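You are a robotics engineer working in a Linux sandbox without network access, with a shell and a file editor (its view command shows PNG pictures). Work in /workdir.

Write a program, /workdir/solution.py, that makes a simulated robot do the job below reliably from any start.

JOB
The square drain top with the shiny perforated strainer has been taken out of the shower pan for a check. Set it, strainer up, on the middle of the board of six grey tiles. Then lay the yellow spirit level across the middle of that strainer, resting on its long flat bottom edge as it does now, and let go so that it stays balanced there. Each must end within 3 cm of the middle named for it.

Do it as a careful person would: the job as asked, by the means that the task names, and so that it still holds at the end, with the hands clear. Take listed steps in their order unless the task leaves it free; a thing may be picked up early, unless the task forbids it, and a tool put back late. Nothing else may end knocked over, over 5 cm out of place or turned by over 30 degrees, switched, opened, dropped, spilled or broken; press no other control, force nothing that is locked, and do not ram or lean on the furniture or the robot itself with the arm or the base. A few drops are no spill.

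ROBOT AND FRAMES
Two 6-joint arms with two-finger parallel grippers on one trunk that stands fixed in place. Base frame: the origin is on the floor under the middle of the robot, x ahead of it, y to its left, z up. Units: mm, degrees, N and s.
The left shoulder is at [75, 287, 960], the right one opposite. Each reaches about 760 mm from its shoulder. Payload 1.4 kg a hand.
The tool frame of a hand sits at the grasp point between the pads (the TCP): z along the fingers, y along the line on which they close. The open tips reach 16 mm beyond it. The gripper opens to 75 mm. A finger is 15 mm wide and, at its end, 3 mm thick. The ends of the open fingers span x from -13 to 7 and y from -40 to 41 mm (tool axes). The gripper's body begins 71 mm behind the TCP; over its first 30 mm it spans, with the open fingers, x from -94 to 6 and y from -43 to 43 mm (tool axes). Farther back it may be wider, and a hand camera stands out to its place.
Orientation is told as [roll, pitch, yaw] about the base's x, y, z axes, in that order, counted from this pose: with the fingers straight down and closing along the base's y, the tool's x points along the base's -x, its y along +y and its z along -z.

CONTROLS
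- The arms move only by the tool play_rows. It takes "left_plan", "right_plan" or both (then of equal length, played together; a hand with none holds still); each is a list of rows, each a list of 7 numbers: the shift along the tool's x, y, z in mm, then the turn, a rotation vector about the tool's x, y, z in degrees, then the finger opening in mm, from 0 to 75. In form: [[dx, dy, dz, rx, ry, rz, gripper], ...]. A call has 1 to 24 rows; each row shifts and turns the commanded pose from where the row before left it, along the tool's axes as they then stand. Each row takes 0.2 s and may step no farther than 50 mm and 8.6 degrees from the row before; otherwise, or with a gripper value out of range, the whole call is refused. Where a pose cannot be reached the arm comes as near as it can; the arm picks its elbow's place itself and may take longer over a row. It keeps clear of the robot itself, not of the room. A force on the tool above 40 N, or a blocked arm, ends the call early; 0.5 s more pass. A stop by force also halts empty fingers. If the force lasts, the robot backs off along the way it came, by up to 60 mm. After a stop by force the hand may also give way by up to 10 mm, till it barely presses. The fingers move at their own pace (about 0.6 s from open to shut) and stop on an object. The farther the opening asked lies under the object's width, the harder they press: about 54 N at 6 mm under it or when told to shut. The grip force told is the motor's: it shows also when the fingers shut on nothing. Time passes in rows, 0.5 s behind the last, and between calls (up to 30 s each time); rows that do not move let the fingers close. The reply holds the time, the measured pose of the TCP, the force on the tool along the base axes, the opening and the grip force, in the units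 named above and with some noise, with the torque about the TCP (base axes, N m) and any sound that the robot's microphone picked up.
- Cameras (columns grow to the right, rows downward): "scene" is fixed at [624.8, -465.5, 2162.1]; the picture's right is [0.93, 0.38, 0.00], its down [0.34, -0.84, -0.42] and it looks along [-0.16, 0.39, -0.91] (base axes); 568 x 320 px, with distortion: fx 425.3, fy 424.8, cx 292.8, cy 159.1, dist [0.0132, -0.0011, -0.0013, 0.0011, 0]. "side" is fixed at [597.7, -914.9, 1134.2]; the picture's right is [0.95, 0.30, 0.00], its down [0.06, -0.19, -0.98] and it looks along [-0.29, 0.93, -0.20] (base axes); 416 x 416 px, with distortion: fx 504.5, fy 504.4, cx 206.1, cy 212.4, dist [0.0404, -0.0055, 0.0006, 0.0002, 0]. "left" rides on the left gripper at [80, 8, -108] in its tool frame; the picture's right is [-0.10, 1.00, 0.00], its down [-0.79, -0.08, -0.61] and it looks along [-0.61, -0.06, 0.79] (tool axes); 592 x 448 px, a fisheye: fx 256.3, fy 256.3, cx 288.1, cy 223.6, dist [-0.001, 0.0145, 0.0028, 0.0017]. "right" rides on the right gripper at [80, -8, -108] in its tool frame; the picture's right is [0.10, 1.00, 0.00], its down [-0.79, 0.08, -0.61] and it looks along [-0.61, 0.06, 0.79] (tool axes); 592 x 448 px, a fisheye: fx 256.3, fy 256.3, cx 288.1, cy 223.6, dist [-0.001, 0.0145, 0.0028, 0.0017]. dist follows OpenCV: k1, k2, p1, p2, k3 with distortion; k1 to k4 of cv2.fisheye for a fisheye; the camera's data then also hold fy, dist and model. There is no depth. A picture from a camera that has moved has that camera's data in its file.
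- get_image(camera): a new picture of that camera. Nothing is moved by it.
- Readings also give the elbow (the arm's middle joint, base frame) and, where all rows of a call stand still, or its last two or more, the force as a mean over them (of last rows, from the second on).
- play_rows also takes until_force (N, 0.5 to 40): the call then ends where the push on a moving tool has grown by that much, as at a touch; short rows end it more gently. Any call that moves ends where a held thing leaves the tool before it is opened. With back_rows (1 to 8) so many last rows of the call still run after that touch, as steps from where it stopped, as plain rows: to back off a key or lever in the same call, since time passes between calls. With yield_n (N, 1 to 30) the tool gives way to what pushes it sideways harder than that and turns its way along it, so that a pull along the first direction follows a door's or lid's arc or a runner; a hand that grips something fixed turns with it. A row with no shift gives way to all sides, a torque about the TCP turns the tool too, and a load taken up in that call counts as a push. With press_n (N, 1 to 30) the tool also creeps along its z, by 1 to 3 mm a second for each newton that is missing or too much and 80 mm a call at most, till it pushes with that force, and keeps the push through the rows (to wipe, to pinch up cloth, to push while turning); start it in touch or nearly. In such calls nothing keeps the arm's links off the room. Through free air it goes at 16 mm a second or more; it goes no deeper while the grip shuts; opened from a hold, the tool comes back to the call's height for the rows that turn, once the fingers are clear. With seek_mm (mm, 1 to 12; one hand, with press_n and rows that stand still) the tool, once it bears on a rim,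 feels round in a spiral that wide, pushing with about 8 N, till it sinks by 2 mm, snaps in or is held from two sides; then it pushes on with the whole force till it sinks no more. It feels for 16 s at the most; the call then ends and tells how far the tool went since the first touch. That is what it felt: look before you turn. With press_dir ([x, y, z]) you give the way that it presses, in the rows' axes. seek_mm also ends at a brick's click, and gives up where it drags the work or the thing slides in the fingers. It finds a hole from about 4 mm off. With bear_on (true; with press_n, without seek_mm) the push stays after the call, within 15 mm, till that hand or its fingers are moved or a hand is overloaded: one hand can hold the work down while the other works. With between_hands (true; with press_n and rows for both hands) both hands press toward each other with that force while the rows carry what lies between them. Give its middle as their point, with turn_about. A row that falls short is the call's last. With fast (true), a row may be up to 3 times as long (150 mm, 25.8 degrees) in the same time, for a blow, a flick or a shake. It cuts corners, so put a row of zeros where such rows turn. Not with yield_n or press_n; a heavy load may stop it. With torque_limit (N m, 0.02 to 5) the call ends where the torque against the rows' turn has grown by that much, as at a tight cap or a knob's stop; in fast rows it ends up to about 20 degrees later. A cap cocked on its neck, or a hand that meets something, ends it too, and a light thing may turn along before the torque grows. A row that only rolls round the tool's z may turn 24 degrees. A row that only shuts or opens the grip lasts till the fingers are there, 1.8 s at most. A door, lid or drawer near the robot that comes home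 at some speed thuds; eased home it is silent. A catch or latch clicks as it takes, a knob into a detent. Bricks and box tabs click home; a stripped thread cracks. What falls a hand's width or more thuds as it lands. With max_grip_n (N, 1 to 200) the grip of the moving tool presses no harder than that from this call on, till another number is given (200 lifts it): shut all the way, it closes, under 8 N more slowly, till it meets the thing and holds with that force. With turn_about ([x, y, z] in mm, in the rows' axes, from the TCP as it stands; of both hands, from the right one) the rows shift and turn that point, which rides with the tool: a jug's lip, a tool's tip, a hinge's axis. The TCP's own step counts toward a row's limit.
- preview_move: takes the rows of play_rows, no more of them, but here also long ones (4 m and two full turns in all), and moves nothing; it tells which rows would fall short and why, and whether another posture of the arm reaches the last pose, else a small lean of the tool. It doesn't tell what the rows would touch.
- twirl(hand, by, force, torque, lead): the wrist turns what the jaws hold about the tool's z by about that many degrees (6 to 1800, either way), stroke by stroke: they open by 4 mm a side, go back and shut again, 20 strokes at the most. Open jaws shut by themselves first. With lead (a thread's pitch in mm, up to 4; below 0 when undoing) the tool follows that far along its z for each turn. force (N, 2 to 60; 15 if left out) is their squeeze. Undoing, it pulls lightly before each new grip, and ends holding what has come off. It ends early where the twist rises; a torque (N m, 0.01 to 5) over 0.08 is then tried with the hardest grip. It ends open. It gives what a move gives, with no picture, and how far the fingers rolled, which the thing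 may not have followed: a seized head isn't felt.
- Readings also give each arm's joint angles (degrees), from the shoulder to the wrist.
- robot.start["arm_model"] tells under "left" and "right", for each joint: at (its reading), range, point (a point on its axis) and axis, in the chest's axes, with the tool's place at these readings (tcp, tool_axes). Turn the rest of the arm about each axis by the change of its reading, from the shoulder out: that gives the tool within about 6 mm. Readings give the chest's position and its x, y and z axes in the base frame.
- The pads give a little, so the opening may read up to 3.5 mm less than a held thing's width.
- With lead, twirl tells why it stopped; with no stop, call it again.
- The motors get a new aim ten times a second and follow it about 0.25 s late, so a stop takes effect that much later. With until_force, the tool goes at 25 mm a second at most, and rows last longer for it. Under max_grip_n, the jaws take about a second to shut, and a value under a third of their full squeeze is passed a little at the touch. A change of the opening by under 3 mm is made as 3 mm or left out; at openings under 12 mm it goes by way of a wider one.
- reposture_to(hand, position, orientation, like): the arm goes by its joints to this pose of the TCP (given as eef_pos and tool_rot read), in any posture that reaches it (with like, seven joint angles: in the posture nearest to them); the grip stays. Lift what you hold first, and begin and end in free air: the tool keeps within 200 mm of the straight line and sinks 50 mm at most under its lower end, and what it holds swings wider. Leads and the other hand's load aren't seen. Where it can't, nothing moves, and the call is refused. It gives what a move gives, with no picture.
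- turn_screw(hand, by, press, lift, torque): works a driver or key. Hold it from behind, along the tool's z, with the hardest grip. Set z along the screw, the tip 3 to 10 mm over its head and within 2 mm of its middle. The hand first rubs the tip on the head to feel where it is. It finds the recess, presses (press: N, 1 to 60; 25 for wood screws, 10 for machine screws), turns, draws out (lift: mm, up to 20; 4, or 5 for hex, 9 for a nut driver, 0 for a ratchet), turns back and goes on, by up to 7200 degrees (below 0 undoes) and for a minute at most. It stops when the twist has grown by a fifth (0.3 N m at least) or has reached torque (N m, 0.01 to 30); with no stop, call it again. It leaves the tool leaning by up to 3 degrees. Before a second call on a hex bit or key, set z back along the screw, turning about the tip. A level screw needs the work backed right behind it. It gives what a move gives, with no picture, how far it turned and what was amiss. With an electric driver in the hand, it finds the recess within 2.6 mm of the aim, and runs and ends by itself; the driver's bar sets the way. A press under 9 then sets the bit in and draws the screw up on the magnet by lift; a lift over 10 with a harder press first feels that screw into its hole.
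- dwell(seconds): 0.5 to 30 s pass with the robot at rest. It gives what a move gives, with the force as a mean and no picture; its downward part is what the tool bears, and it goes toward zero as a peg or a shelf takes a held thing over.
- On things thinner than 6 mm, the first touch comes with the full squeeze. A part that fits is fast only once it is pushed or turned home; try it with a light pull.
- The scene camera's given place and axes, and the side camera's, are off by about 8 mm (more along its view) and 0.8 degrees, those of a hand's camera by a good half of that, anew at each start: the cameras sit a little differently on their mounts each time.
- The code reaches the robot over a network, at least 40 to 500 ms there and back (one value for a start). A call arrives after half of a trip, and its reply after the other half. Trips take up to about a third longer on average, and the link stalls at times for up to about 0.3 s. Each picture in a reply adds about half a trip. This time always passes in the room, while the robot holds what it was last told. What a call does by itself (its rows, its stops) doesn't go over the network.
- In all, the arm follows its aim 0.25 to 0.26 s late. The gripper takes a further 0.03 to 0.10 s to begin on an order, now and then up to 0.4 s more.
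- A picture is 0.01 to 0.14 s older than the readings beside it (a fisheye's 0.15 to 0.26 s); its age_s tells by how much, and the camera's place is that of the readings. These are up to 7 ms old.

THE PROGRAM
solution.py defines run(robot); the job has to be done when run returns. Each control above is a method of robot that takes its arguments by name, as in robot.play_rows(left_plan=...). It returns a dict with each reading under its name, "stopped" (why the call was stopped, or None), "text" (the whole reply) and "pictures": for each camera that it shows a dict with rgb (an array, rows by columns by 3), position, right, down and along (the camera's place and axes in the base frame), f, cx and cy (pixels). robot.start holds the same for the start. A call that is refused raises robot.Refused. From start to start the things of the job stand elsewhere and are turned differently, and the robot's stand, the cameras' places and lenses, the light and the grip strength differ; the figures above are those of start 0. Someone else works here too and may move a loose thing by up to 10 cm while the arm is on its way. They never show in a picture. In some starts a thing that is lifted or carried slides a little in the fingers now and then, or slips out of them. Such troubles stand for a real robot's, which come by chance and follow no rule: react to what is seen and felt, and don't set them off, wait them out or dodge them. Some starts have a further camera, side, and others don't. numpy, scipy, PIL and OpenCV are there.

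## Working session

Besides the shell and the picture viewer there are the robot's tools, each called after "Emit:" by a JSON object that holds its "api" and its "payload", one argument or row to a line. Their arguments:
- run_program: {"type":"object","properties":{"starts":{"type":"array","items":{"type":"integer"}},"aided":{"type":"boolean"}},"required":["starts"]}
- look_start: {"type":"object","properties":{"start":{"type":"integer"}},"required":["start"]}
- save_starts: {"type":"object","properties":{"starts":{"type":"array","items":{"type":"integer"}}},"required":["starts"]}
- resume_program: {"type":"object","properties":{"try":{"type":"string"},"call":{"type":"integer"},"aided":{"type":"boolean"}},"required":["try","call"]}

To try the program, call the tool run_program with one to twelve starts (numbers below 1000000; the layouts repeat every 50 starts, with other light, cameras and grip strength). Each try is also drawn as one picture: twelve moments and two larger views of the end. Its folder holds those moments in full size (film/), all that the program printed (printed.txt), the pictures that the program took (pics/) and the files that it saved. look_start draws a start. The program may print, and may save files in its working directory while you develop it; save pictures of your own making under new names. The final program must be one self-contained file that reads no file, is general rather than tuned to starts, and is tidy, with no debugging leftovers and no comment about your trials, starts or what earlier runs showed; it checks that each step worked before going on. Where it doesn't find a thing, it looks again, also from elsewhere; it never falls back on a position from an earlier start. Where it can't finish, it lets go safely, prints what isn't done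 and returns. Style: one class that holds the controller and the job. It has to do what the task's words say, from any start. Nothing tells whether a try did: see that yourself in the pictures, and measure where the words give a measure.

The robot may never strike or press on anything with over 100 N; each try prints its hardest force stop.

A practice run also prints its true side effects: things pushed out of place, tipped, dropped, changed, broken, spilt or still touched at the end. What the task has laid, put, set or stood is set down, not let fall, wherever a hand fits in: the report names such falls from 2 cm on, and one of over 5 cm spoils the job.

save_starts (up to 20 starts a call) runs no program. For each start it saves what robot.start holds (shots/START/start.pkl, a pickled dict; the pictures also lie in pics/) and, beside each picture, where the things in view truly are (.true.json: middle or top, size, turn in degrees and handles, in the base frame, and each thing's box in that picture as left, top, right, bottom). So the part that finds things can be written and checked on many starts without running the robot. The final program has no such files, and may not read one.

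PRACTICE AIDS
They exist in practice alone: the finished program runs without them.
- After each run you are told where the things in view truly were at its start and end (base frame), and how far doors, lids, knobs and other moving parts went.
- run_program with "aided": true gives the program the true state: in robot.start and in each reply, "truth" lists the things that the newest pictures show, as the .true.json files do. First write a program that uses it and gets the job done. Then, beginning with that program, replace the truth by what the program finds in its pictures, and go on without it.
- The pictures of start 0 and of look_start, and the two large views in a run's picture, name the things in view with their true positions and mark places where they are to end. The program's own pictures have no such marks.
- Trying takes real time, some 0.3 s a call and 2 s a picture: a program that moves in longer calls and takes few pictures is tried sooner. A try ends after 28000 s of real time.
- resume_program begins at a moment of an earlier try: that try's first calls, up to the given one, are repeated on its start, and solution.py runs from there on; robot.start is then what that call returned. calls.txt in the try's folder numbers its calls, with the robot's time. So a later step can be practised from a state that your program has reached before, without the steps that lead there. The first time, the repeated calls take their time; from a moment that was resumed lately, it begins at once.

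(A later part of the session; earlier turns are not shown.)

View /workdir/runs/008_start0/film.png

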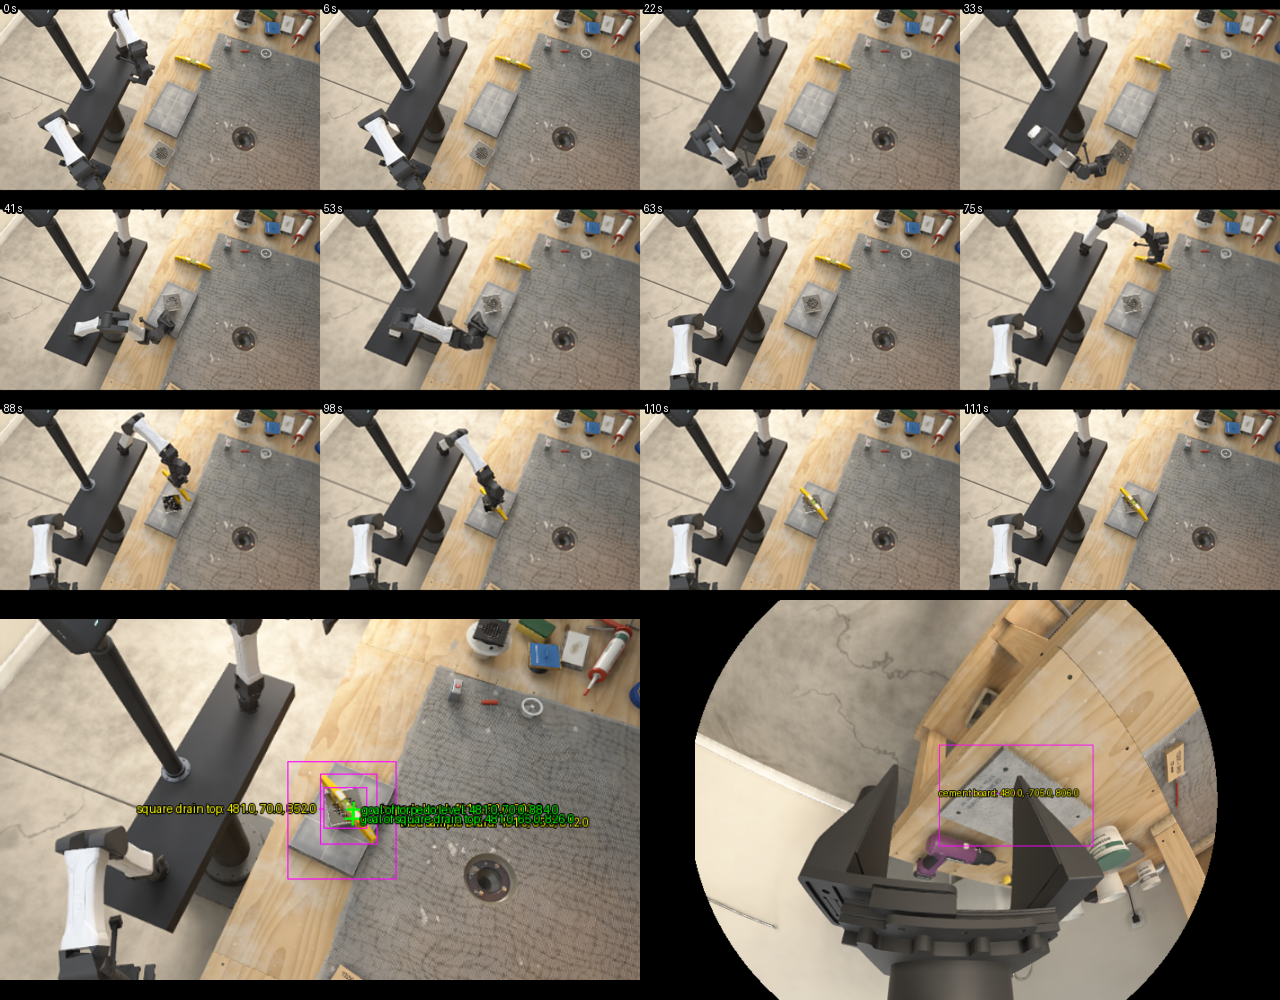

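```bash
cd /workdir && cut -c1-170 runs/008_start0/printed.txt | head -100
```

```text
#1 t5.4 l n23 [ 203.7  550.1 1014.4] err [-1.7 -1.8 -2.9] [-0.8  0.7  0.3] gap 75.0 F [-0.7, -1.2, -1.9] q [-60   5  90  75  90   0]
SURVEY  board 0.82 [452.  64. 800.] 86 e[-29.  -1.] drain 1.33 [ 504. -218.  800.] 80 e[-26.   2.] level 1.04 [462. 412. 800.] 0 e[-34.  -8.]
  NOTE plan 40 11
#4 t20.7 r n39 [ 397.5 -310.4  979.9] err [ 0.7 -2.4 -3.6] [-0.2  0.5 -0.4] gap 34.4 F [3.7, -5.2, 0.0] q [-30   0 134   5  29  45]
#5 t22.2 r n4 [ 399.1 -308.2  910.8] err [ 2.3 -0.2  2.3] [-0.9 -0.2 -0.3] gap 34.4 F [-0.7, 0.1, 2.5] q [-31  19 148 -46  22  60]
  FIT#6 drain q0.96 [ 529.4 -221.2  798.4] yaw 79 up [-0.6  1.8] d [25.4 -3.2 -1.6] e [-1.  -0.3 -1.6]
#7 t25.4 r n7 [ 436.4 -293.4  851.5] err [-1.9 -0.2  0.5] [-0.  -0.1  0.3] gap 34.4 F [-3.0, -0.2, 3.6] q [-25  40 141 -65  27  66]
#8 t26.3 r n1 [ 440.8 -293.1  851.6] err [-1.8  0.1 -1.1] [ 0.2 -0.2  0.3] gap 34.4 F [-0.3, 0.2, -0.9] q [-25  40 141 -66  28  66]
  FIT#9 drain q0.93 [ 527.4 -219.2  798.1] yaw 79 up [-1.4  1.8] d [-1.9  2.  -0.3] e [-3.3  1.7 -1.9]
#10 t27.8 r n3 [ 459.6 -273.2  853.1] err [-3.2 -0.9  0.3] [ 0.1  0.  -0. ] gap 34.4 F [-2.4, 0.5, 3.4] q [-20  41 139 -69  32  70]
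  FIT#11 drain q0.92 [ 526.  -220.   798.6] yaw 79 up [-1.3  1.4] d [-1.4 -0.7  0.5] e [-4.6  0.8 -1.4]
#12 t29.4 r n3 [ 482.2 -255.2  853.4] err [-2.1 -0.9  1.7] [-0.2 -0.5  0.2] gap 34.4 F [-2.3, -1.5, 4.3] q [-16  43 135 -70  36  72]
  FIT#13 drain q0.93 [ 526.8 -220.2  798. ] yaw 81 up [-1.1  1.1] d [ 0.8 -0.2 -0.6] e [-3.7  0.4 -2. ]
#14 t31.6 r n4 [ 486.3 -254.2  863.2] err [ 2.   0.1 11.5] [-0.4 -3.1  0.9] gap 8.7 F [-0.2, -0.4, 1.5] q [-16  43 134 -72  35  73]
#15 t33.2 r n5 [ 478.  -255.   873.2] err [ -1.3   0.  -10.1] [ 0.2  1.7 -0.4] gap 8.7 F [2.8, -0.8, -5.2] q [-16  35 137 -58  37  73]
#16 t34.4 r n3 [ 478.2 -254.4  886.9] err [ -4.4   0.6 -18. ] [ 0.3  3.9 -0.9] gap 8.7 F [-0.1, 1.0, -3.1] q [-16  33 137 -59  36  72]
#17 t35.4 r n2 [ 480.2 -254.1  895.1] err [ -5.5   1.4 -17.7] [ 0.3  3.9 -0.6] gap 8.7 F [-0.9, 0.7, -5.3] q [-16  33 137 -60  36  73]
   ~ square [524.0, -219.0, 862.0] -88.0 tilt 11
  FIT#18 drain q0.86 [ 518.  -224.3  832.3] yaw 84 up [7.6 8.3] d [1.7 1.4 0.5] e [-2.2 -1.1 -1.3]
#19 t39.8 r n17 [467.1   3.1 903.6] err [-3.3 -1.2 -9.1] [-0.9  1.3 -0.7] gap 8.7 F [-4.6, -2.1, 0.9] q [ 18  50 109 -62  28  82]
#20 t40.6 r n1 [464.6   5.7 895.1] err [-3.6 -1.2 -8.9] [-0.6  1.6 -0.7] gap 8.7 F [-2.4, -1.9, 0.6] q [ 18  50 108 -59  28  82]
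   ~ square [478.0, 68.0, 867.0] -47.0 tilt 6
#23 t42.2 r n3 [465.9   5.8 887.1] err [-2.3 -1.1 -8.9] [-0.8  2.3 -0.7] gap 8.7 F [-3.4, -1.2, 1.6] q [ 18  52 108 -59  28  82]
#24 t43.4 r n3 [466.7   5.9 884.4] err [-1.5 -1.  -3.6] [-0.4  1.4 -0.4] gap 8.7 F [-0.1, -0.5, -1.9] q [ 18  53 107 -60  28  82]
#25 t44.6 r n3 [466.5   6.6 882. ] err [-1.7 -0.3  2. ] [ 0.1  0.2 -0. ] gap 8.7 F [-2.3, -1.1, 4.7] q [ 18  54 107 -62  27  82]
#26 t45.9 r n3 [466.6   6.4 880.3] err [-1.6 -0.5  8.3] [ 0.6 -1.2  0.4] gap 8.7 F [-3.9, -1.8, 5.0] q [ 18  55 106 -64  27  82]
#27 t47.2 r n3 [468.    7.4 878.7] err [-0.2  0.5 14.7] [ 1.2 -2.1  1. ] gap 8.7 F [-3.9, -2.6, 2.5] q [ 18  56 105 -66  26  82]
   ~ square [480.0, 71.0, 854.0] -45.0 tilt 3
#29 t48.8 r n4 [462.5   4.4 866.7] err [-2.4 -1.3 -8.3] [-0.2  1.1  0.1] gap 33.7 F [3.1, 0.7, -3.9] q [ 18  55 108 -61  28  81]
   ~ square [480.0, 70.0, 852.0] -45.0 tilt 0
#31 t50.8 r n6 [451.6 -50.2 870.1] err [-3.2  1.2 -4.9] [-0.2  1.  -0.2] gap 33.7 F [4.5, 1.7, -5.9] q [ 11  51 115 -61  22  77]
#33 t53.0 r n7 [446.8 -75.  998.4] err [-3.7  1.  -6.6] [-0.   1.   0.2] gap 33.7 F [-0.9, 0.4, -2.7] q [  8  24 106   1  23  52]
#35 t62.7 r n42 [ 206.8 -550.4 1012.9] err [ 1.7  1.2 -4.4] [ 0.6 -0.  -0. ] gap 75.0 F [1.5, -1.8, -0.7] q [-60   5  91  75  90   0]
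SURVEY  board 0.55 [452.  64. 800.] 86 e[-29.  -1.] drain 1.11 [450.   72.  823.5] 32 e[-30.   2.] level 1.05 [462. 412. 800.] 0 e[-34.  -8.]
  NOTE plan -30.32670398751389 20
#37 t69.2 l n15 [415.2 413.6 953.9] err [-1.8  1.6  2.9] [ 0.3 -0.3  0.8] gap 75.0 F [2.8, 1.5, 2.3] q [-18  13  95  52  84 -17]
  FIT#38 level q0.80 [490.7 408.6 792.3] yaw -0 up [2.9 2.5] d [28.7 -3.4 -7.7] e [ -4.2 -10.5  -7.2]
#39 t73.0 l n10 [486.9 407.  867.5] err [-5.6  0.   2.1] [-0.4  0.1 -0.2] gap 75.0 F [-7.0, -1.3, -0.2] q [-15  32  88  40  84 -15]
#40 t73.8 l n1 [493.7 409.3 868.8] err [-2.6  0.8  2.6] [-0.3  0.  -0.1] gap 75.0 F [-3.6, 0.6, -0.1] q [-15  33  87  40  85 -14]
#41 t74.6 l n1 [493.8 409.2 868.1] err [0.5 1.4 2.3] [-0.2 -0.2 -0. ] gap 75.0 F [1.7, 1.0, 0.0] q [-15  33  87  40  85 -14]
  FIT#42 level q0.73 [492.1 411.4 796.9] yaw -0 up [3.4 4.1] d [1.4 2.9 4.6] e [-2.6 -7.  -2.7]
#43 t76.4 l n4 [492.2 409.6 826.7] err [ 0.6 -0.4  6.1] [ 0.  -0.4  0.2] gap 75.0 F [0.6, 0.5, 1.1] q [-15  36  92  32  85 -14]
#44 t77.3 l n1 [492.1 411.5 821. ] err [ 0.6 -0.3  4.3] [ 0.2 -0.4  0.2] gap 75.0 F [0.8, 0.2, 1.8] q [-15  37  92  31  85 -14]
  FIT#45 level q0.76 [492.6 414.7 796.5] yaw 0 up [3.5 4.9] d [ 0.5  3.2 -0.4] e [-2.1 -3.5 -3.1]
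#46 t79.5 l n4 [492.1 412.6 819.9] err [0.6 0.8 3.2] [ 0.4 -0.2  0.4] gap 20.8 F [-4.8, -1.8, 0.4] q [-15  37  92  31  85 -14]
#47 t82.1 l n10 [481.5 409.2 904.7] err [-10.   -1.5 -21.5] [-0.5  3.8  0.4] gap 20.8 F [2.7, 1.2, -5.0] q [-15  33  78  53  85 -14]
#48 t83.3 l n3 [491.6 411.2 929.8] err [-10.5  -1.7 -21.1] [-0.7  4.2  0.2] gap 20.8 F [5.3, 1.4, -3.7] q [-15  31  76  54  85 -15]
   ~ torped [495.0, 414.0, 930.0] -1.0 tilt 1
  FIT#49 level q0.71 [488.9 408.9 909.1] yaw 0 up [3.8 3.6] d [-3.1 -4.2  2.7] e [-4.7 -3.8  0.5]
#50 t87.6 l n17 [464.9 162.6 947.3] err [-10.1   4.7 -11.3] [ 0.8  2.9 -0.1] gap 20.8 F [-6.1, 2.6, -5.5] q [ 18  25  82  52  85 -12]
#51 t88.4 l n1 [463.6 157.  937.4] err [-11.    5.5 -11.4] [ 0.7  3.1 -0. ] gap 20.8 F [-5.5, 2.3, -5.9] q [ 19  26  82  52  86 -10]
   ~ torped [466.0, 153.0, 938.0] -30.0 tilt 1
  FIT#52 level q0.77 [459.4 157.2 916.9] yaw -30 up [4.9 0.8] d [-0.7  0.9  0.2] e [-4.7  4.5  0.3]
  FIT#52 drain q0.95 [476.1  68.1 817.6] yaw 33 up [3.6 0.3] d [26.1 -3.9 -5.9] e [-2.1 -1.8 -5.5]
#53 t92.6 l n10 [485.2  67.7 919.7] err [ -9.2   5.2 -12.8] [ 0.9  2.6 -0.3] gap 20.8 F [-10.9, 6.9, -7.0] q [29 39 66 54 90 -2]
   ~ torped [487.0, 61.0, 921.0] -31.0 tilt 3
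  FIT#54 level q0.70 [481.2  68.1 899.4] yaw -30 up [3.3 0.5] d [-0.5 -0.1  0.3] e [-4.6  7.3 -0.2]
  FIT#54 drain q0.94 [482.2  71.8 816.7] yaw 33 up [2.3 0.3] d [ 6.1  3.7 -0.8] e [ 3.4  2.  -6.3]
#55 t94.0 l n2 [488.3  69.7 908.9] err [-9.1  3.2 -8.9] [0.9 2.9 0.2] gap 20.8 F [-3.0, 1.8, -2.1] q [29 39 68 51 91 -3]
#56 t94.8 l n1 [487.6  71.  904.3] err [-9.7  2.5 -9.7] [0.9 2.9 0.3] gap 20.8 F [7.7, -3.9, 2.4] q [29 39 70 49 91 -3]
   ~ square [480.0, 70.0, 853.0] -45.0 tilt 2
   ~ torped [488.0, 62.0, 905.0] -32.0 tilt 3
  FIT#57 level q0.71 [483.5  71.3 884.1] yaw -30 up [2.7 0.7] d [-0.4 -0.1  0.2] e [-3.5  9.6  0.6]
  FIT#57 drain q0.90 [483.3  74.3 818.5] yaw 33 up [1.1 1. ] d [1.1 2.5 1.8] e [ 3.8  4.8 -5.5]
#58 t96.5 l n3 [488.   70.6 903.5] err [-9.3  2.1 -2.5] [0.8 2.8 0.3] gap 20.8 F [7.8, -4.5, 5.0] q [29 38 71 49 91 -3]
#59 t97.7 l n3 [488.6  69.8 902.4] err [-8.7  1.3  4.4] [0.3 1.9 0.3] gap 20.8 F [4.5, -2.8, 5.3] q [29 38 72 47 91 -3]
#60 t98.9 l n3 [489.6  69.4 901.6] err [-7.7  0.9 11.6] [0.2 1.5 0.2] gap 20.8 F [5.2, -3.3, 8.2] q [29 38 73 46 91 -3]
#61 t100.2 l n3 [489.6  69.2 901.1] err [-7.7  0.7 18.9] [-0.1  0.9  0.2] gap 20.8 F [2.0, -0.4, 10.5] q [29 37 74 44 91 -3]
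   ~ square [481.0, 70.0, 852.0] -45.0 tilt 0
   ~ torped [490.0, 61.0, 903.0] -32.0 tilt 3
#63 t101.8 l n4 [493.8  67.8 904.2] err [-3.5 -0.7  3.1] [-0.3  0.2  0.3] gap 59.8 F [-7.0, 3.2, 0.1] q [29 37 73 44 91 -3]
   ~ torped [491.0, 62.0, 903.0] -32.0 tilt 0
#65 t104.2 l n8 [459.3  87.9 958.1] err [-1.5 -0.3 -7.4] [ 0.3  0.9 -0. ] gap 59.8 F [1.9, -1.1, -1.6] q [29 29 73 55 91 -3]
#67 t105.8 l n4 [ 411.   116.5 1013.7] err [ 2.  -2.  -1.8] [-0.2 -0.  -0.1] gap 59.8 F [0.5, -0.8, -1.4] q [28 15 80 61 91 -4]
#68 t110.3 l n19 [ 207.   556.2 1015.9] err [ 1.6  4.3 -1.4] [ 0.  -0.  -0.1] gap 74.8 F [3.1, 3.3, 0.9] q [-60   6  89  75  90   0]
SURVEY  board 0.39 [452.  64. 800.] 86 e[-29.  -1.] drain 0.50 [452.   72.  823.5] 32 e[-29.   2.] level 1.02 [466.   56.  881.5] 147 e[-25.  -6.]



                                                                                                                                                                          
```

Emit:
{"api": "run_program", "payload": {
  "starts": [3,4,5,6,7,8,9,10,11,12,13,14],
  "aided": true
}}

```text
start 3: the program ran to its end; ended at 128 s after 75 calls; force stops 0; side effects: none; picture: runs/009_start3/film.png
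truly, at the start (base frame, mm): square drain top middle [580.0, -220.0, 829.0], turned -90.0 degrees; tiled sample board middle [485.0, 12.0, 812.0], turned 177.0 degrees; torpedo level middle [456.0, 303.0, 821.0], turned 0.0 degrees; cement board middle [530.0, -705.0, 806.0], turned -90.0 degrees; chrome strainer middle [580.0, -220.0, 856.0], turned -90.0 degrees
truly, at the end (base frame, mm): square drain top middle [493.0, 13.0, 852.0], turned -58.0 degrees; tiled sample board middle [485.0, 12.0, 812.0], turned 177.0 degrees; torpedo level middle [504.0, 4.0, 903.0], turned -34.0 degrees; cement board middle [530.0, -705.0, 806.0], turned -90.0 degrees
truly, parts that move: gauge power button slides from 0 (shut) to 2 (open) mm: -0 at the start, -0 to -0 on the way, -0 at the end
 [35 46 57 48 92  0]
   ~ torped [504.0, 4.0, 903.0] -34.0 tilt 0
#71 t120.5 l n8 [474.5  21.4 961.4] err [ -0.6   1.2 -10. ] [ 0.8  1.  -0.2] gap 59.8 F [1.0, -1.0, -1.3] q [35 40 56 60 92  0]
#73 t122.4 l n4 [ 427.5   53.6 1019.7] err [ 2.7  0.6 -1.7] [ 0.1  0.  -0.2] gap 59.8 F [8.0, -4.6, 3.1] q [35 25 66 63 92  0]
#74 t127.5 l n22 [ 205.7  555.3 1019.9] err [0.3 3.6 2.8] [ 0.1  0.4 -0.1] gap 74.8 F [1.0, -0.6, -0.1] q [-60   6  88  76  90   0]
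SURVEY  board 0.37 [479.  19. 800.] 178 e[-6.  7.] drain 0.54 [486.   22.  823.5] 20 e[-7.  9.] level 1.17 [498.   12.  881.5] 147 e[-6.  8.]



                                                                                                                                                                                                                                                                                                                                                                                                                                                                                                                                                                                                                                                                                                                                                                                                                                                                                                                                                                                                                                                                                                                                                                                                                                                                                                                                                                                                                                                                                                                                                                                                                                                                                                                                                                                                                                                                                                                                                                            .

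start 4: the program ran to its end; ended at 113 s after 72 calls; force stops 0; side effects: none; picture: runs/009_start4/film.png
truly, at the start (base frame, mm): square drain top middle [530.0, -170.0, 829.0], turned -90.0 degrees; tiled sample board middle [455.0, 103.0, 812.0], turned 176.0 degrees; torpedo level middle [386.0, 297.0, 821.0], turned 0.0 degrees; cement board middle [480.0, -655.0, 806.0], turned -90.0 degrees; chrome strainer middle [530.0, -170.0, 856.0], turned -90.0 degrees; direction switch middle [436.0, -805.0, 827.0], slid to 0.0 (shut 0.0, open 14.0)
truly, at the end (base frame, mm): square drain top middle [459.0, 106.0, 852.0], turned -59.0 degrees; tiled sample board middle [455.0, 103.0, 812.0], turned 176.0 degrees; torpedo level middle [469.0, 99.0, 903.0], turned -27.0 degrees; cement board middle [480.0, -655.0, 806.0], turned -90.0 degrees; direction switch middle [436.0, -805.0, 827.0], slid to 0.0 (shut 0.0, open 14.0); cordless driver middle [420.0, -886.0, 826.0], turned 6.0 degrees; clutch ring middle [487.0, -829.0, 827.0], turned to 0.0 degrees (shut 0.0, open 180.0); driver trigger middle [439.0, -878.0, 826.0], slid to -0.0 (shut 0.0, open 8.0)
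truly, parts that move: direction switch slides from 0 (shut) to 14 (open) mm: 0 at the start, 0 to 0 on the way, 0 at the end; clutch ring turns from 0 (shut) to 180 (open) degrees: 0 at the start, 0 to 0 on the way, 0 at the end; driver trigger slides from 0 (shut) to 8 (open) mm: -0 at the start, -0 to -0 on the way, -0 at the end
8 32 77 49 92  2]
   ~ torped [469.0, 99.0, 903.0] -27.0 tilt 0
#68 t107.6 l n8 [440.  106.  976.7] err [ 0.2  1.  -7.1] [ 0.7  0.3 -0.1] gap 59.8 F [-0.5, 1.3, -3.1] q [28 26 74 61 92  2]
#70 t109.1 l n4 [ 389.8  128.  1032.2] err [ 4.6 -1.8 -1.6] [ 0.1 -0.3 -0.2] gap 59.8 F [6.4, -1.5, 2.3] q [28 14 77 68 92  2]
#71 t113.1 l n17 [ 206.6  553.3 1015.7] err [ 1.2  1.4 -1.5] [ 0.1  0.4 -0. ] gap 74.8 F [3.6, 2.8, 1.7] q [-60   5  90  75  90   0]
SURVEY  board 0.52 [446. 121. 800.] 176 e[-9. 18.] drain 0.75 [448.  124.  823.5] 20 e[-11.  18.] level 1.17 [458.  116.  881.5] 153 e[-11.  17.]



                                                                                                                                                                                                                                                                                                                                                                                                                                                                                                                                                                                                                                                                                                                                                                                                                                                                                                                                                                                                                                                                                                                                                                                                                                                                                                                                                                                                                                                                                                                          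                                                                                                                                                                                                                                                                                                                                                                                                                                                  .

start 5: the program ran to its end; ended at 116 s after 66 calls; force stops 0; side effects: none; picture: runs/009_start5/film.png
truly, at the start (base frame, mm): square drain top middle [480.0, -170.0, 829.0], turned -90.0 degrees; tiled sample board middle [397.0, 182.0, 812.0], turned -98.0 degrees; torpedo level middle [392.0, 477.0, 821.0], turned 0.0 degrees; front left screw middle [310.0, -585.0, 798.0], turned -90.0 degrees; cement board middle [430.0, -655.0, 806.0], turned -90.0 degrees; chrome strainer middle [480.0, -170.0, 856.0], turned -90.0 degrees; front right screw middle [310.0, -725.0, 798.0], turned -90.0 degrees; height block middle [625.0, -325.0, 806.0], turned -12.0 degrees; direction switch middle [386.0, -805.0, 827.0], slid to 0.0 (shut 0.0, open 14.0)
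truly, at the end (base frame, mm): square drain top middle [400.0, 181.0, 852.0], turned -48.0 degrees; tiled sample board middle [397.0, 182.0, 812.0], turned -98.0 degrees; torpedo level middle [409.0, 179.0, 903.0], turned -18.0 degrees; cement board middle [430.0, -655.0, 806.0], turned -90.0 degrees; direction switch middle [386.0, -805.0, 827.0], slid to 0.0 (shut 0.0, open 14.0); cordless driver middle [370.0, -886.0, 826.0], turned 6.0 degrees; clutch ring middle [437.0, -829.0, 827.0], turned to 0.0 degrees (shut 0.0, open 180.0); driver chuck middle [470.0, -826.0, 827.0], turned to 0.0 degrees (shut 0.0, open 360.0); chrome strainer middle [400.0, 181.0, 880.0], turned -48.0 degrees
truly, parts that move: direction switch slides from 0 (shut) to 14 (open) mm: 0 at the start, 0 to 0 on the way, 0 at the end; gauge power button slides from 0 (shut) to 2 (open) mm: -0 at the start, -0 to -0 on the way, -0 at the end; clutch ring turns from 0 (shut) to 180 (open) degrees: 0 at the start, 0 to 0 on the way, 0 at the end; driver chuck turns from 0 (shut) to 360 (open) degrees: 0 at the start, 0 to 0 on the way, 0 at the end
8  92   0]
   ~ torped [409.0, 179.0, 903.0] -18.0 tilt 0
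#62 t109.6 l n7 [387.3 188.7 961.5] err [ 0.3  0.2 -6.6] [0.3 0.5 0.1] gap 59.8 F [-0.4, -0.3, -0.8] q [ 19   8 100  53  91  -1]
#64 t111.3 l n4 [ 333.3  207.3 1015.2] err [ 3.  -0.7 -2.9] [ 0.2 -0.1 -0.1] gap 59.8 F [1.2, -0.5, -1.1] q [ 19  -5 101  64  91  -1]
#65 t115.2 l n16 [ 206.3  551.7 1015.8] err [ 0.8 -0.  -1.2] [ 0.3  0.2 -0.1] gap 74.8 F [0.2, -0.4, -0.9] q [-60   5  90  74  90   0]
SURVEY  board 0.59 [395. 184. 800.] 82 e[-2.  2.] drain 0.88 [398.  184.  823.5] 32 e[-2.  3.] level 0.96 [410.  180.  881.5] 162 e[1. 1.]



                                                                                                                                                                                                                                                                                                                                                                                                                                                                                                                                                                                                                                                                                                                                                                                                                                                                                                                                                                                                                                                                                                                                                                                                                                                                                                                                                                                                                                                                                                                                                                                                                                                                                                                                                                                                                                                                                                                                    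                                        .

start 6: the program ran to its end; ended at 111 s after 69 calls; force stops 0; side effects: none; picture: runs/009_start6/film.png
truly, at the start (base frame, mm): square drain top middle [530.0, -270.0, 829.0], turned -90.0 degrees; tiled sample board middle [433.0, 27.0, 812.0], turned -124.0 degrees; torpedo level middle [427.0, 370.0, 821.0], turned 0.0 degrees; chrome strainer middle [530.0, -270.0, 856.0], turned -90.0 degrees; cement board middle [480.0, -755.0, 806.0], turned -90.0 degrees
truly, at the end (base frame, mm): square drain top middle [437.0, 30.0, 852.0], turned -47.0 degrees; tiled sample board middle [433.0, 27.0, 812.0], turned -124.0 degrees; torpedo level middle [445.0, 27.0, 903.0], turned -39.0 degrees; cement board middle [480.0, -755.0, 806.0], turned -90.0 degrees
truly, parts that move: gauge power button slides from 0 (shut) to 2 (open) mm: -0 at the start, -0 to -0 on the way, -0 at the end
 ] [0.1 0.2 0.2] gap 59.8 F [-4.4, 1.3, -0.6] q [35 33 78 45 91 -3]
#65 t105.0 l n8 [418.7  52.2 971. ] err [-1.1  2.2 -8. ] [0.8 0.8 0. ] gap 59.8 F [-0.3, 2.1, -4.2] q [35 28 71 61 91 -3]
#67 t106.5 l n4 [ 373.9   85.7 1026.3] err [ 2.4  0.1 -2.7] [ 0.  -0.1  0. ] gap 59.8 F [-0.2, 0.3, -0.2] q [35 15 76 68 91 -3]
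#68 t110.9 l n19 [ 205.5  554.3 1017.1] err [ 0.1  2.6 -0. ] [0.4 0.1 0.3] gap 74.9 F [2.9, 3.1, 2.0] q [-60   5  90  75  90   0]
SURVEY  board 0.46 [437.  16. 800.] 56 e[  4. -11.] drain 0.47 [440.   20.  823.5] 32 e[  3. -10.] level 0.87 [446.   16.  881.5] 141 e[  1. -11.]



                                                                                                                                                                                                                                                                                                                                                                                                                                                                                                                                                                                                                                                                                                                                                                                                                                                                                                                                                                                                                                                                                                                                                                                                                                                                                                                                                                                                                                                                                                                                                                                                                                                                                                                                                                                                                                                                                                                                                                            .

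start 7: the program ran to its end; ended at 120 s after 70 calls; force stops 0; side effects: none; picture: runs/009_start7/film.png
truly, at the start (base frame, mm): square drain top middle [580.0, -220.0, 829.0], turned -90.0 degrees; tiled sample board middle [505.0, 63.0, 812.0], turned -11.0 degrees; torpedo level middle [457.0, 289.0, 821.0], turned 0.0 degrees; cement board middle [530.0, -705.0, 806.0], turned -90.0 degrees; chrome strainer middle [580.0, -220.0, 856.0], turned -90.0 degrees
truly, at the end (base frame, mm): square drain top middle [514.0, 63.0, 852.0], turned -57.0 degrees; tiled sample board middle [505.0, 63.0, 812.0], turned -11.0 degrees; torpedo level middle [520.0, 60.0, 903.0], turned -27.0 degrees; cement board middle [530.0, -705.0, 806.0], turned -90.0 degrees
truly, parts that move: gauge power button slides from 0 (shut) to 2 (open) mm: -0 at the start, -0 to -0 on the way, -0 at the end
[28 49 49 59 91  0]
   ~ torped [520.0, 60.0, 903.0] -27.0 tilt 0
#66 t112.5 l n8 [496.7  74.6 968. ] err [ -0.4  -1.8 -11.3] [0.5 0.9 0. ] gap 59.8 F [-6.2, 2.3, -4.2] q [27 46 43 72 90 -1]
#68 t114.3 l n4 [ 445.8  101.6 1024.8] err [ 1.8 -2.7 -4.5] [-0.1 -0.2 -0.1] gap 59.8 F [5.9, -4.4, 3.0] q [27 29 57 73 90 -1]
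#69 t119.4 l n22 [ 208.7  551.9 1014.1] err [ 3.2  0.2 -3. ] [ 0.2 -0.  -0.4] gap 74.9 F [4.0, 4.5, 2.8] q [-59   5  90  74  90   0]
SURVEY  board 0.46 [497.  64. 800.] 168 e[-8.  1.] drain 0.71 [506.   66.  823.5] 20 e[-8.  3.] level 1.13 [510.   60.  881.5] 153 e[-10.   0.]



                                                                                                                                                                                                                                                                                                                                                                                                                                                                                                                                                                                                                                                                                                                                                                                                                                                                                                                                                                                                                                                                                                                                                                                                                                                                                                                                                                                                                                                                                                                                                                                                                                                                                                                                                                                                                                                                                                                                                                            .

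start 8: the program ran to its end; ended at 134 s after 67 calls; force stops 0; side effects: none; picture: runs/009_start8/film.png
truly, at the start (base frame, mm): square drain top middle [580.0, -220.0, 829.0], turned -90.0 degrees; tiled sample board middle [491.0, 78.0, 812.0], turned 169.0 degrees; torpedo level middle [503.0, 380.0, 821.0], turned 0.0 degrees; cement board middle [530.0, -705.0, 806.0], turned -90.0 degrees; chrome strainer middle [580.0, -220.0, 856.0], turned -90.0 degrees
truly, at the end (base frame, mm): square drain top middle [494.0, 81.0, 852.0], turned -59.0 degrees; tiled sample board middle [491.0, 78.0, 812.0], turned 169.0 degrees; torpedo level middle [503.0, 75.0, 903.0], turned -29.0 degrees; cement board middle [530.0, -705.0, 806.0], turned -90.0 degrees
truly, parts that move: gauge power button slides from 0 (shut) to 2 (open) mm: -0 at the start, -0 to -0 on the way, -0 at the end
[27 40 67 50 91 -2]
   ~ torped [503.0, 75.0, 903.0] -29.0 tilt 0
#63 t126.5 l n8 [474.6  95.5 960.8] err [-1.2 -1.4 -8.7] [0.8 0.3 0.3] gap 59.8 F [-1.2, -0.1, -1.9] q [27 34 64 61 91 -2]
#65 t128.7 l n4 [ 424.8  121.6 1017.6] err [ 2.5 -2.7 -1.9] [ 0.4 -0.5  0.3] gap 59.8 F [2.9, -1.6, -1.0] q [26 21 72 67 91 -2]
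#66 t133.4 l n19 [ 205.5  551.7 1015. ] err [-0.1  0.  -2.1] [ 0.2 -0.1  0.2] gap 74.8 F [-0.9, -3.5, -2.1] q [-60   5  91  74  90   0]
SURVEY  board 0.45 [500.  70. 800.] 168 e[ 9. -8.] drain 1.02 [502.   74.  823.5] 20 e[ 8. -7.] level 1.08 [510.   68.  881.5] 150 e[ 7. -7.]



                                                                                                                                                                                                                                                                                                                                                                                                                                                                                                                                                                                                                                                                                                                                                                                                                                                                                                                                                                                                                                                                                                                                                                                                                                                                                                                                                                                                                                                                                                                                                                                                                                                                                                                                                                                                                                                                                                                                                                            .

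start 9: the program ran to its end; ended at 116 s after 71 calls; force stops 0; side effects: none; picture: runs/009_start9/film.png
truly, at the start (base frame, mm): square drain top middle [580.0, -220.0, 829.0], turned -90.0 degrees; tiled sample board middle [497.0, 59.0, 812.0], turned 180.0 degrees; torpedo level middle [482.0, 346.0, 821.0], turned 0.0 degrees; cement board middle [530.0, -705.0, 806.0], turned -90.0 degrees; chrome strainer middle [580.0, -220.0, 856.0], turned -90.0 degrees
truly, at the end (base frame, mm): square drain top middle [497.0, 58.0, 852.0], turned -60.0 degrees; tiled sample board middle [497.0, 59.0, 812.0], turned 180.0 degrees; torpedo level middle [504.0, 58.0, 903.0], turned -25.0 degrees; cement board middle [530.0, -705.0, 806.0], turned -90.0 degrees
truly, parts that move: gauge power button slides from 0 (shut) to 2 (open) mm: -0 at the start, -0 to -0 on the way, -0 at the end
 [32 52 44 64 98  2]
   ~ torped [504.0, 58.0, 903.0] -25.0 tilt 0
#67 t109.0 l n8 [484.   53.2 967.6] err [ 2.   2.8 -7.6] [0.7 0.5 0.2] gap 59.8 F [-0.3, 1.2, -3.2] q [32 49 37 76 97  2]
#69 t110.6 l n4 [ 431.2   80.6 1021.5] err [ 2.4  2.5 -3.7] [ 0.6  0.3 -0.1] gap 59.8 F [7.9, -4.4, 3.7] q [33 32 54 76 97  3]
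#70 t116.2 l n24 [ 205.1  554.2 1017.4] err [-0.3  2.6  0.2] [-0.1  0.6  0. ] gap 74.8 F [3.2, 5.1, 3.3] q [-60   6  89  76  90   0]
SURVEY  board 0.37 [386.  76. 800.] 0 e[-111.   17.] drain 0.41 [452.   62.  823.5] 20 e[-45.   4.] level 1.24 [498.   72.  881.5] 156 e[-6. 14.]



                                                                                                                                                                                                                                                                                                                                                                                                                                                                                                                                                                                                                                                                                                                                                                                                                                                                                                                                                                                                                                                                                                                                                                                                                                                                                                                                                                                                                                                                                                                                                                                                                                                                                                                                                                                                                                                                                                                                                                            .

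start 10: the program ran to its end; ended at 142 s after 72 calls; force stops 0; side effects: none; picture: runs/009_start10/film.png
truly, at the start (base frame, mm): square drain top middle [530.0, -220.0, 829.0], turned -90.0 degrees; tiled sample board middle [448.0, -18.0, 812.0], turned 179.0 degrees; torpedo level middle [416.0, 230.0, 821.0], turned 0.0 degrees; cement board middle [480.0, -705.0, 806.0], turned -90.0 degrees; chrome strainer middle [530.0, -220.0, 856.0], turned -90.0 degrees
truly, at the end (base frame, mm): square drain top middle [454.0, -11.0, 852.0], turned -57.0 degrees; tiled sample board middle [448.0, -18.0, 812.0], turned 179.0 degrees; torpedo level middle [462.0, -17.0, 903.0], turned -40.0 degrees; cement board middle [480.0, -705.0, 806.0], turned -90.0 degrees; direction switch middle [436.0, -855.0, 827.0], slid to 0.0 (shut 0.0, open 14.0)
truly, parts that move: direction switch slides from 0 (shut) to 14 (open) mm: 0 at the start, 0 to 0 on the way, 0 at the end
[0.4 0.2 0. ] gap 59.7 F [-4.6, 2.8, -1.7] q [38 44 60 53 90 -4]
#68 t133.2 l n8 [437.7   9.5 964. ] err [-1.2 -0.6 -7.1] [ 0.5  0.5 -0.2] gap 59.7 F [6.7, -4.9, 1.7] q [38 37 59 63 90 -4]
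#70 t135.5 l n4 [ 396.1   44.3 1020.4] err [ 3.1 -4.3 -0.7] [-0.1 -0.4 -0.2] gap 59.7 F [5.3, -4.3, 2.2] q [38 24 67 67 90 -4]
#71 t140.8 l n22 [ 208.   552.6 1015.3] err [ 2.5  0.8 -1.8] [ 0.   0.1 -0.4] gap 74.9 F [3.7, 3.9, 3.1] q [-60   5  90  75  90   0]
SURVEY  board 0.39 [437. -29. 800.] 178 e[-11. -11.] drain 0.63 [442.  -20.  823.5] 20 e[-12.  -9.] level 1.30 [454.  -24.  881.5] 141 e[-8. -7.]



                                                                                                                                                                                                                                                                                                                                                                                                                                                                                                                                                                                                                                                                                                                                                                                                                                                                                                                                                                                                                                                                                                                                                                                                                                                                                                                                                                                                                                                                                                                                                                                                                                                                                                                                                                                                                                                                                                                                                                            .

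start 11: the program ran to its end; ended at 107 s after 66 calls; force stops 0; side effects: none; picture: runs/009_start11/film.png
truly, at the start (base frame, mm): square drain top middle [530.0, -220.0, 829.0], turned -90.0 degrees; tiled sample board middle [426.0, 98.0, 812.0], turned 155.0 degrees; torpedo level middle [443.0, 359.0, 821.0], turned 0.0 degrees; cement board middle [480.0, -705.0, 806.0], turned -90.0 degrees; chrome strainer middle [530.0, -220.0, 856.0], turned -90.0 degrees
truly, at the end (base frame, mm): square drain top middle [423.0, 101.0, 852.0], turned -50.0 degrees; tiled sample board middle [426.0, 98.0, 812.0], turned 155.0 degrees; torpedo level middle [434.0, 94.0, 903.0], turned -29.0 degrees; cement board middle [480.0, -705.0, 806.0], turned -90.0 degrees; direction switch middle [436.0, -855.0, 827.0], slid to 0.0 (shut 0.0, open 14.0)
truly, parts that move: direction switch slides from 0 (shut) to 14 (open) mm: 0 at the start, 0 to 0 on the way, 0 at the end; gauge power button slides from 0 (shut) to 2 (open) mm: -0 at the start, -0 to -0 on the way, -0 at the end
[-0.2  0.2 -0.1] gap 59.7 F [-3.6, 2.0, -1.0] q [29 22 96 38 92  1]
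#62 t101.6 l n8 [400.8 114.9 963.2] err [ 0.   1.1 -7.5] [0.3 0.8 0.2] gap 59.7 F [1.7, -0.9, -2.0] q [29 14 92 51 92  1]
#64 t103.2 l n4 [ 350.3  139.1 1019.6] err [ 3.2 -1.6 -1.1] [-0.3 -0.1  0. ] gap 59.7 F [2.7, -0.8, -0.5] q [30  2 94 61 92  1]
#65 t107.3 l n17 [ 204.2  549.6 1016.3] err [-1.4 -2.1 -0.7] [0.3 0.4 0.6] gap 74.9 F [-1.9, -4.7, -4.0] q [-60   4  91  75  91   1]
SURVEY  board 0.45 [434. 112. 800.] 156 e[ 8. 14.] drain 0.48 [430.   72.  823.5] 28 e[  7. -29.] level 1.03 [438.  108.  881.5] 150 e[ 4. 14.]



                                                                                                                                                                                                                                                                                                                                                                                                                                                                                                                                                                                                                                                                                                                                                                                                                                                                                                                                                                                                                                                                                                                                                                                                                                                                                                                                                                                                                                                                                                                                                                                                                                                                                                                                                                                                                                                                                                                                              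                              .

start 12: the program ran to its end; ended at 94 s after 50 calls; force stops 0; side effects: level is still touched; picture: runs/009_start12/film.png
truly, at the start (base frame, mm): square drain top middle [530.0, -220.0, 829.0], turned -90.0 degrees; tiled sample board middle [484.0, 88.0, 812.0], turned 76.0 degrees; torpedo level middle [421.0, 302.0, 821.0], turned 0.0 degrees; cement board middle [480.0, -705.0, 806.0], turned -90.0 degrees; chrome strainer middle [530.0, -220.0, 856.0], turned -90.0 degrees
truly, at the end (base frame, mm): square drain top middle [483.0, 92.0, 852.0], turned -58.0 degrees; tiled sample board middle [484.0, 88.0, 812.0], turned 76.0 degrees; torpedo level middle [418.0, 298.0, 916.0], turned 0.0 degrees; chrome strainer middle [483.0, 92.0, 880.0], turned -58.0 degrees; cement board middle [480.0, -705.0, 806.0], turned -90.0 degrees; gauge power button middle [675.0, 634.0, 853.0], slid to -0.0 (shut 0.0, open 2.0); slope gauge middle [675.0, 635.0, 826.0], turned -84.0 degrees
truly, parts that move: gauge power button slides from 0 (shut) to 2 (open) mm: -0 at the start, -0 to -0 on the way, -0 at the end
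e 735, in run
    try: _Dev(r).run()
         ~~~~~~~~~~~^^
  File "solution.py", line 689, in run
    self.move_level(drain, level)
    ~~~~~~~~~~~~~~~^^^^^^^^^^^^^^
  File "solution.py", line 660, in move_level
    in_hand = np.linalg.inv(self.tool(hand)) @ self.locate(self.view(hand), "level", self.tool(hand) @ in_hand, 3, 3)
                                               ~~~~~~~~~~~^^^^^^^^^^^^^^^^^^^^^^^^^^^^^^^^^^^^^^^^^^^^^^^^^^^^^^^^^^^
  File "solution.py", line 555, in locate
    raise Setback(f"the {name} is not where it was")
<run_path>.Setback: the level is not where it was




                                                                                                                                                                                                                                                                                                                                                                                                                                                                                                                                                                                                                                                                                                                                                                                                                                                                                                                                                                                                                                                                                                                                                                                                                                                                                                                                                                                                                                                                                                                                                                                                                                                                                                                                                                                                                                                                          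                                                                                                  .

start 13: the program ran to its end; ended at 115 s after 70 calls; force stops 0; side effects: none; picture: runs/009_start13/film.png
truly, at the start (base frame, mm): square drain top middle [530.0, -220.0, 829.0], turned -90.0 degrees; tiled sample board middle [448.0, 40.0, 812.0], turned 151.0 degrees; torpedo level middle [446.0, 289.0, 821.0], turned 0.0 degrees; cement board middle [480.0, -705.0, 806.0], turned -90.0 degrees; chrome strainer middle [530.0, -220.0, 856.0], turned -90.0 degrees
truly, at the end (base frame, mm): square drain top middle [448.0, 47.0, 852.0], turned -55.0 degrees; tiled sample board middle [448.0, 40.0, 812.0], turned 151.0 degrees; torpedo level middle [458.0, 42.0, 903.0], turned -33.0 degrees; cement board middle [480.0, -705.0, 806.0], turned -90.0 degrees; direction switch middle [436.0, -855.0, 827.0], slid to 0.0 (shut 0.0, open 14.0)
truly, parts that move: gauge power button slides from 0 (shut) to 2 (open) mm: -0 at the start, -0 to -0 on the way, -0 at the end; direction switch slides from 0 (shut) to 14 (open) mm: 0 at the start, 0 to 0 on the way, 0 at the end
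 [36 36 72 50 95 -1]
   ~ torped [458.0, 42.0, 903.0] -33.0 tilt 0
#66 t108.1 l n7 [431.1  46.4 967.4] err [ -0.    1.2 -10. ] [ 0.4  1.  -0.4] gap 59.8 F [0.9, -0.2, -1.9] q [36 34 63 65 96  0]
#68 t109.6 l n4 [ 383.4   76.5 1024.5] err [ 2.5 -1.5 -2.9] [-0.3  0.1 -0.4] gap 59.8 F [5.8, -4.5, 3.0] q [37 20 70 70 96  0]
#69 t114.4 l n21 [ 208.4  553.1 1016.6] err [ 2.9  1.1 -0.7] [ 0.3  0.1 -0.2] gap 74.9 F [1.8, 1.8, 0.0] q [-60   5  90  75  90   0]
SURVEY  board 0.50 [449.  40. 800.] 150 e[1. 0.] drain 0.67 [446.   48.  823.5] 24 e[-2.  1.] level 1.16 [458.   40.  881.5] 147 e[ 0. -2.]



                                                                                                                                                                                                                                                                                                                                                                                                                                                                                                                                                                                                                                                                                                                                                                                                                                                                                                                                                                                                                                                                                                                                                                                                                                                                                                                                                                                                                                                                                                                                                                                                                                                                                                                                                                                                                                                                          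                                                                                                  .

start 14: the program ran to its end; ended at 116 s after 70 calls; force stops 0; side effects: none; picture: runs/009_start14/film.png
truly, at the start (base frame, mm): square drain top middle [530.0, -220.0, 829.0], turned -90.0 degrees; tiled sample board middle [448.0, 117.0, 812.0], turned -90.0 degrees; torpedo level middle [452.0, 409.0, 821.0], turned 0.0 degrees; chrome strainer middle [530.0, -220.0, 856.0], turned -90.0 degrees; cement board middle [480.0, -705.0, 806.0], turned -90.0 degrees
truly, at the end (base frame, mm): square drain top middle [449.0, 122.0, 852.0], turned -48.0 degrees; tiled sample board middle [448.0, 117.0, 812.0], turned -90.0 degrees; torpedo level middle [455.0, 116.0, 903.0], turned -29.0 degrees; cement board middle [480.0, -705.0, 806.0], turned -90.0 degrees
truly, parts that move: gauge power button slides from 0 (shut) to 2 (open) mm: -0 at the start, -0 to -0 on the way, -0 at the end; direction switch slides from 0 (shut) to 14 (open) mm: 0 at the start, 0 to 0 on the way, 0 at the end
4 28 86 44 86 -2]
   ~ torped [455.0, 116.0, 903.0] -29.0 tilt 0
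#66 t110.5 l n8 [430.6 128.1 969.4] err [-1.3 -0.3 -6.7] [0.6 0.7 0.3] gap 59.8 F [-1.8, -0.3, -2.4] q [23 22 81 58 85 -3]
#68 t112.1 l n4 [ 380.4  155.  1026.2] err [ 1.8 -0.9  0.1] [ 0.3 -0.3  0.3] gap 59.8 F [4.8, -2.3, 3.2] q [22  9 85 66 85 -4]
#69 t115.9 l n16 [ 207.1  553.8 1016.7] err [ 1.6  2.  -0.3] [-0.1 -0.2 -0.4] gap 74.8 F [3.8, 4.7, 3.5] q [-60   6  89  75  90   0]
SURVEY  board 0.54 [431. 103. 800.] 90 e[-17. -14.] drain 0.65 [432.  108.  823.5] 32 e[-17. -14.] level 0.93 [438.  104.  881.5] 150 e[-17. -12.]



                                                                                                                                                                                                                                                                                                                                                                                                                                                                                                                                                                                                                                                                                                                                                                                                                                                                                                                                                                                                                                                                                                                                                                                                                                                                                                                                                                                                                                                                                                                                                                                                                                                                                                                                                                                                                                                                                                                                           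                                 .
```

```bash
cd /workdir && for r in runs/008_* runs/009_*; do echo "$r: $(grep -E '~' $r/printed.txt | sed -E 's/ +~ //; s/\.0//g; s/square/D/; s/torped/L/; s/tiled /B/; s/ tilt /t/; s/, /,/g' | tr '\n' ';')"; done; cut -c1-170 runs/009_start12/printed.txt | sed -n '44,62p'
```

```text
runs/008_start0: D [524,-219,862] -88t11;D [478,68,867] -47t6;D [480,71,854] -45t3;D [480,70,852] -45t0;L [495,414,930] -1t1;L [466,153,938] -30t1;L [487,61,921] -31t3;D [480,70,853] -45t2;L [488,62,905] -32t3;D [481,70,852] -45t0;L [490,61,903] -32t3;L [491,62,903] -32t0;
runs/008_start1: D [573,-166,870] -90t3;D [506,137,864] -60t9;D [508,142,855] -58t4;D [506,141,852] -58t0;L [543,458,929] 0t0;L [507,234,941] -18t1;L [515,132,918] -20t4;D [504,143,855] -59t4;L [520,133,907] -20t4;D [506,141,852] -59t0;L [525,129,903] -20t2;L [524,129,903] -20t0;
runs/008_start2: D [580,-220,870] -90t4;D [482,114,866] -49t3;D [484,118,854] -48t2;D [485,117,852] -48t0;L [543,351,927] 0t0;L [495,192,938] -22t1;L [483,115,925] -22t1;L [488,116,907] -22t1;L [490,116,903] -22t1;
runs/009_start10: D [529,-222,865] -89t6;D [450,-15,867] -59t4;D [451,-10,855] -57t4;D [454,-11,852] -57t0;L [414,226,930] 0t2;L [474,53,937] -38t2;L [457,-16,918] -39t1;L [462,-16,905] -39t1;L [462,-16,903] -40t0;
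runs/009_start11: D [532,-217,829] -90t0;D [520,-217,867] -91t6;D [423,96,871] -51t7;D [423,100,855] -50t4;D [423,101,852] -50t0;L [441,358,926] 0t1;L [441,199,933] -28t0;L [430,94,920] -30t1;L [433,94,904] -29t2;
runs/009_start12: D [526,-221,866] -90t5;D [480,85,863] -59t8;D [482,91,854] -58t3;D [483,92,852] -58t0;L [418,298,916] 0t1;         ~~~~~~~~~~~^^;    ~~~~~~~~~~~~~~~^^^^^^^^^^^^^^;                                               ~~~~~~~~~~~^^^^^^^^^^^^^^^^^^^^^^^^^^^^^^^^^^^^^^^^^^^^^^^^^^^^^^^^^^^;
runs/009_start13: D [530,-221,868] -90t6;D [443,42,864] -57t3;D [445,47,855] -56t4;D [448,47,852] -55t0;L [447,281,928] -1t1;L [465,133,927] -32t2;L [455,43,921] -33t7;L [454,42,909] -33t7;L [457,40,904] -33t7;L [458,42,903] -33t0;
runs/009_start14: D [524,-219,868] -89t6;D [447,117,866] -49t2;D [448,121,854] -48t2;D [449,122,852] -48t0;L [451,410,929] 0t0;L [440,197,931] -29t0;L [455,120,926] -30t2;L [455,117,908] -30t2;L [455,117,903] -29t2;L [455,116,903] -29t0;
runs/009_start3: D [584,-224,874] -90t1;D [485,9,871] -60t6;D [486,13,857] -58t9;D [493,13,852] -58t0;L [455,302,929] 0t0;L [506,108,929] -33t0;L [500,7,917] -34t4;L [502,3,911] -34t3;L [504,3,903] -34t3;L [504,4,903] -34t0;
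runs/009_start4: D [530,-170,868] -90t4;D [458,102,870] -60t2;D [458,105,854] -58t2;D [459,106,852] -59t0;L [386,296,928] 0t1;L [454,211,926] -27t1;L [468,105,917] -28t2;L [468,99,905] -27t2;L [468,99,903] -27t2;L [469,99,903] -27t0;
runs/009_start5: D [478,-171,869] -90t7;D [400,179,866] -50t4;D [400,181,853] -48t0;L [390,470,928] -1t1;L [397,271,939] -17t2;L [402,179,924] -18t4;L [408,178,904] -18t2;L [409,179,903] -18t0;
runs/009_start6: D [524,-268,863] -90t3;D [436,27,868] -50t5;D [437,31,853] -48t2;D [437,30,852] -48t0;L [425,369,927] 1t1;L [465,96,933] -38t1;L [436,27,918] -39t3;L [442,28,906] -39t1;L [444,27,903] -39t1;
runs/009_start7: D [584,-219,870] -90t3;D [510,61,869] -60t2;D [512,64,855] -57t3;D [514,63,852] -57t0;L [454,282,919] -1t0;L [518,150,929] -27t1;L [516,60,921] -28t4;L [519,60,909] -27t2;L [520,60,903] -27t2;L [520,60,903] -27t0;
runs/009_start8: D [580,-221,868] -90t4;D [487,78,864] -60t5;D [491,83,856] -59t5;D [494,82,852] -59t0;L [502,377,929] 0t0;L [516,155,936] -28t0;L [500,77,923] -29t2;L [502,75,905] -29t2;L [502,75,903] -29t2;L [503,75,903] -29t0;
runs/009_start9: D [578,-220,869] -91t3;D [497,55,869] -60t4;D [498,58,853] -59t1;L [482,349,932] 0t2;L [495,170,935] -24t3;L [497,61,919] -25t5;L [503,57,911] -25t5;L [504,57,904] -25t4;L [504,58,903] -25t0;
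  FIT#45 level q0.73 [418.1 295.7 798.4] yaw -5 up [3.  7.9] d [ 1.9 -1.4 -1.9] e [-1.8 -3.3 -1.4]
#46 t88.8 l n4 [421.1 287.4 833.8] err [ 8.6 -9.3 22.9] [-2.5 -2.4 -1.1] gap 20.9 F [-4.2, -1.1, 13.8] q [  1  18 118  22  86  -4]
#47 t91.2 l n9 [399.3 306.1 895.6] err [ -8.2  -0.3 -14.3] [-0.3  2.9 -0. ] gap 20.9 F [-1.6, -0.7, -7.3] q [  0  13 108  44  91  -4]
#48 t92.8 l n4 [414.6 299.3 930.2] err [ -9.7   1.9 -16.9] [0.3 3.7 0.1] gap 20.9 F [-5.1, 0.9, -7.1] q [  0  11 104  46  89  -4]
#49 t93.8 l n1 [416.2 297.6 934.7] err [ -9.7   2.4 -15. ] [0.4 3.6 0.3] gap 20.9 F [7.0, 0.6, -2.6] q [  0  10 104  46  88  -4]
   ~ torped [418.0, 298.0, 916.0] 0.0 tilt 1
  FIT#50 level q0.23 [411.4 310.  898.4] yaw -4 up [3.8 7.1] d [-1.   2.7 -1.3] e [-5.2 14.6  3.6]
Traceback (most recent call last):
  File "solution.py", line 735, in run
    try: _Dev(r).run()
         ~~~~~~~~~~~^^
  File "solution.py", line 689, in run
    self.move_level(drain, level)
    ~~~~~~~~~~~~~~~^^^^^^^^^^^^^^
  File "solution.py", line 660, in move_level
    in_hand = np.linalg.inv(self.tool(hand)) @ self.locate(self.view(hand), "level", self.tool(hand) @ in_hand, 3, 3)
                                               ~~~~~~~~~~~^^^^^^^^^^^^^^^^^^^^^^^^^^^^^^^^^^^^^^^^^^^^^^^^^^^^^^^^^^^
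  File "solution.py", line 555, in locate
    raise Setback(f"the {name} is not where it was")
```

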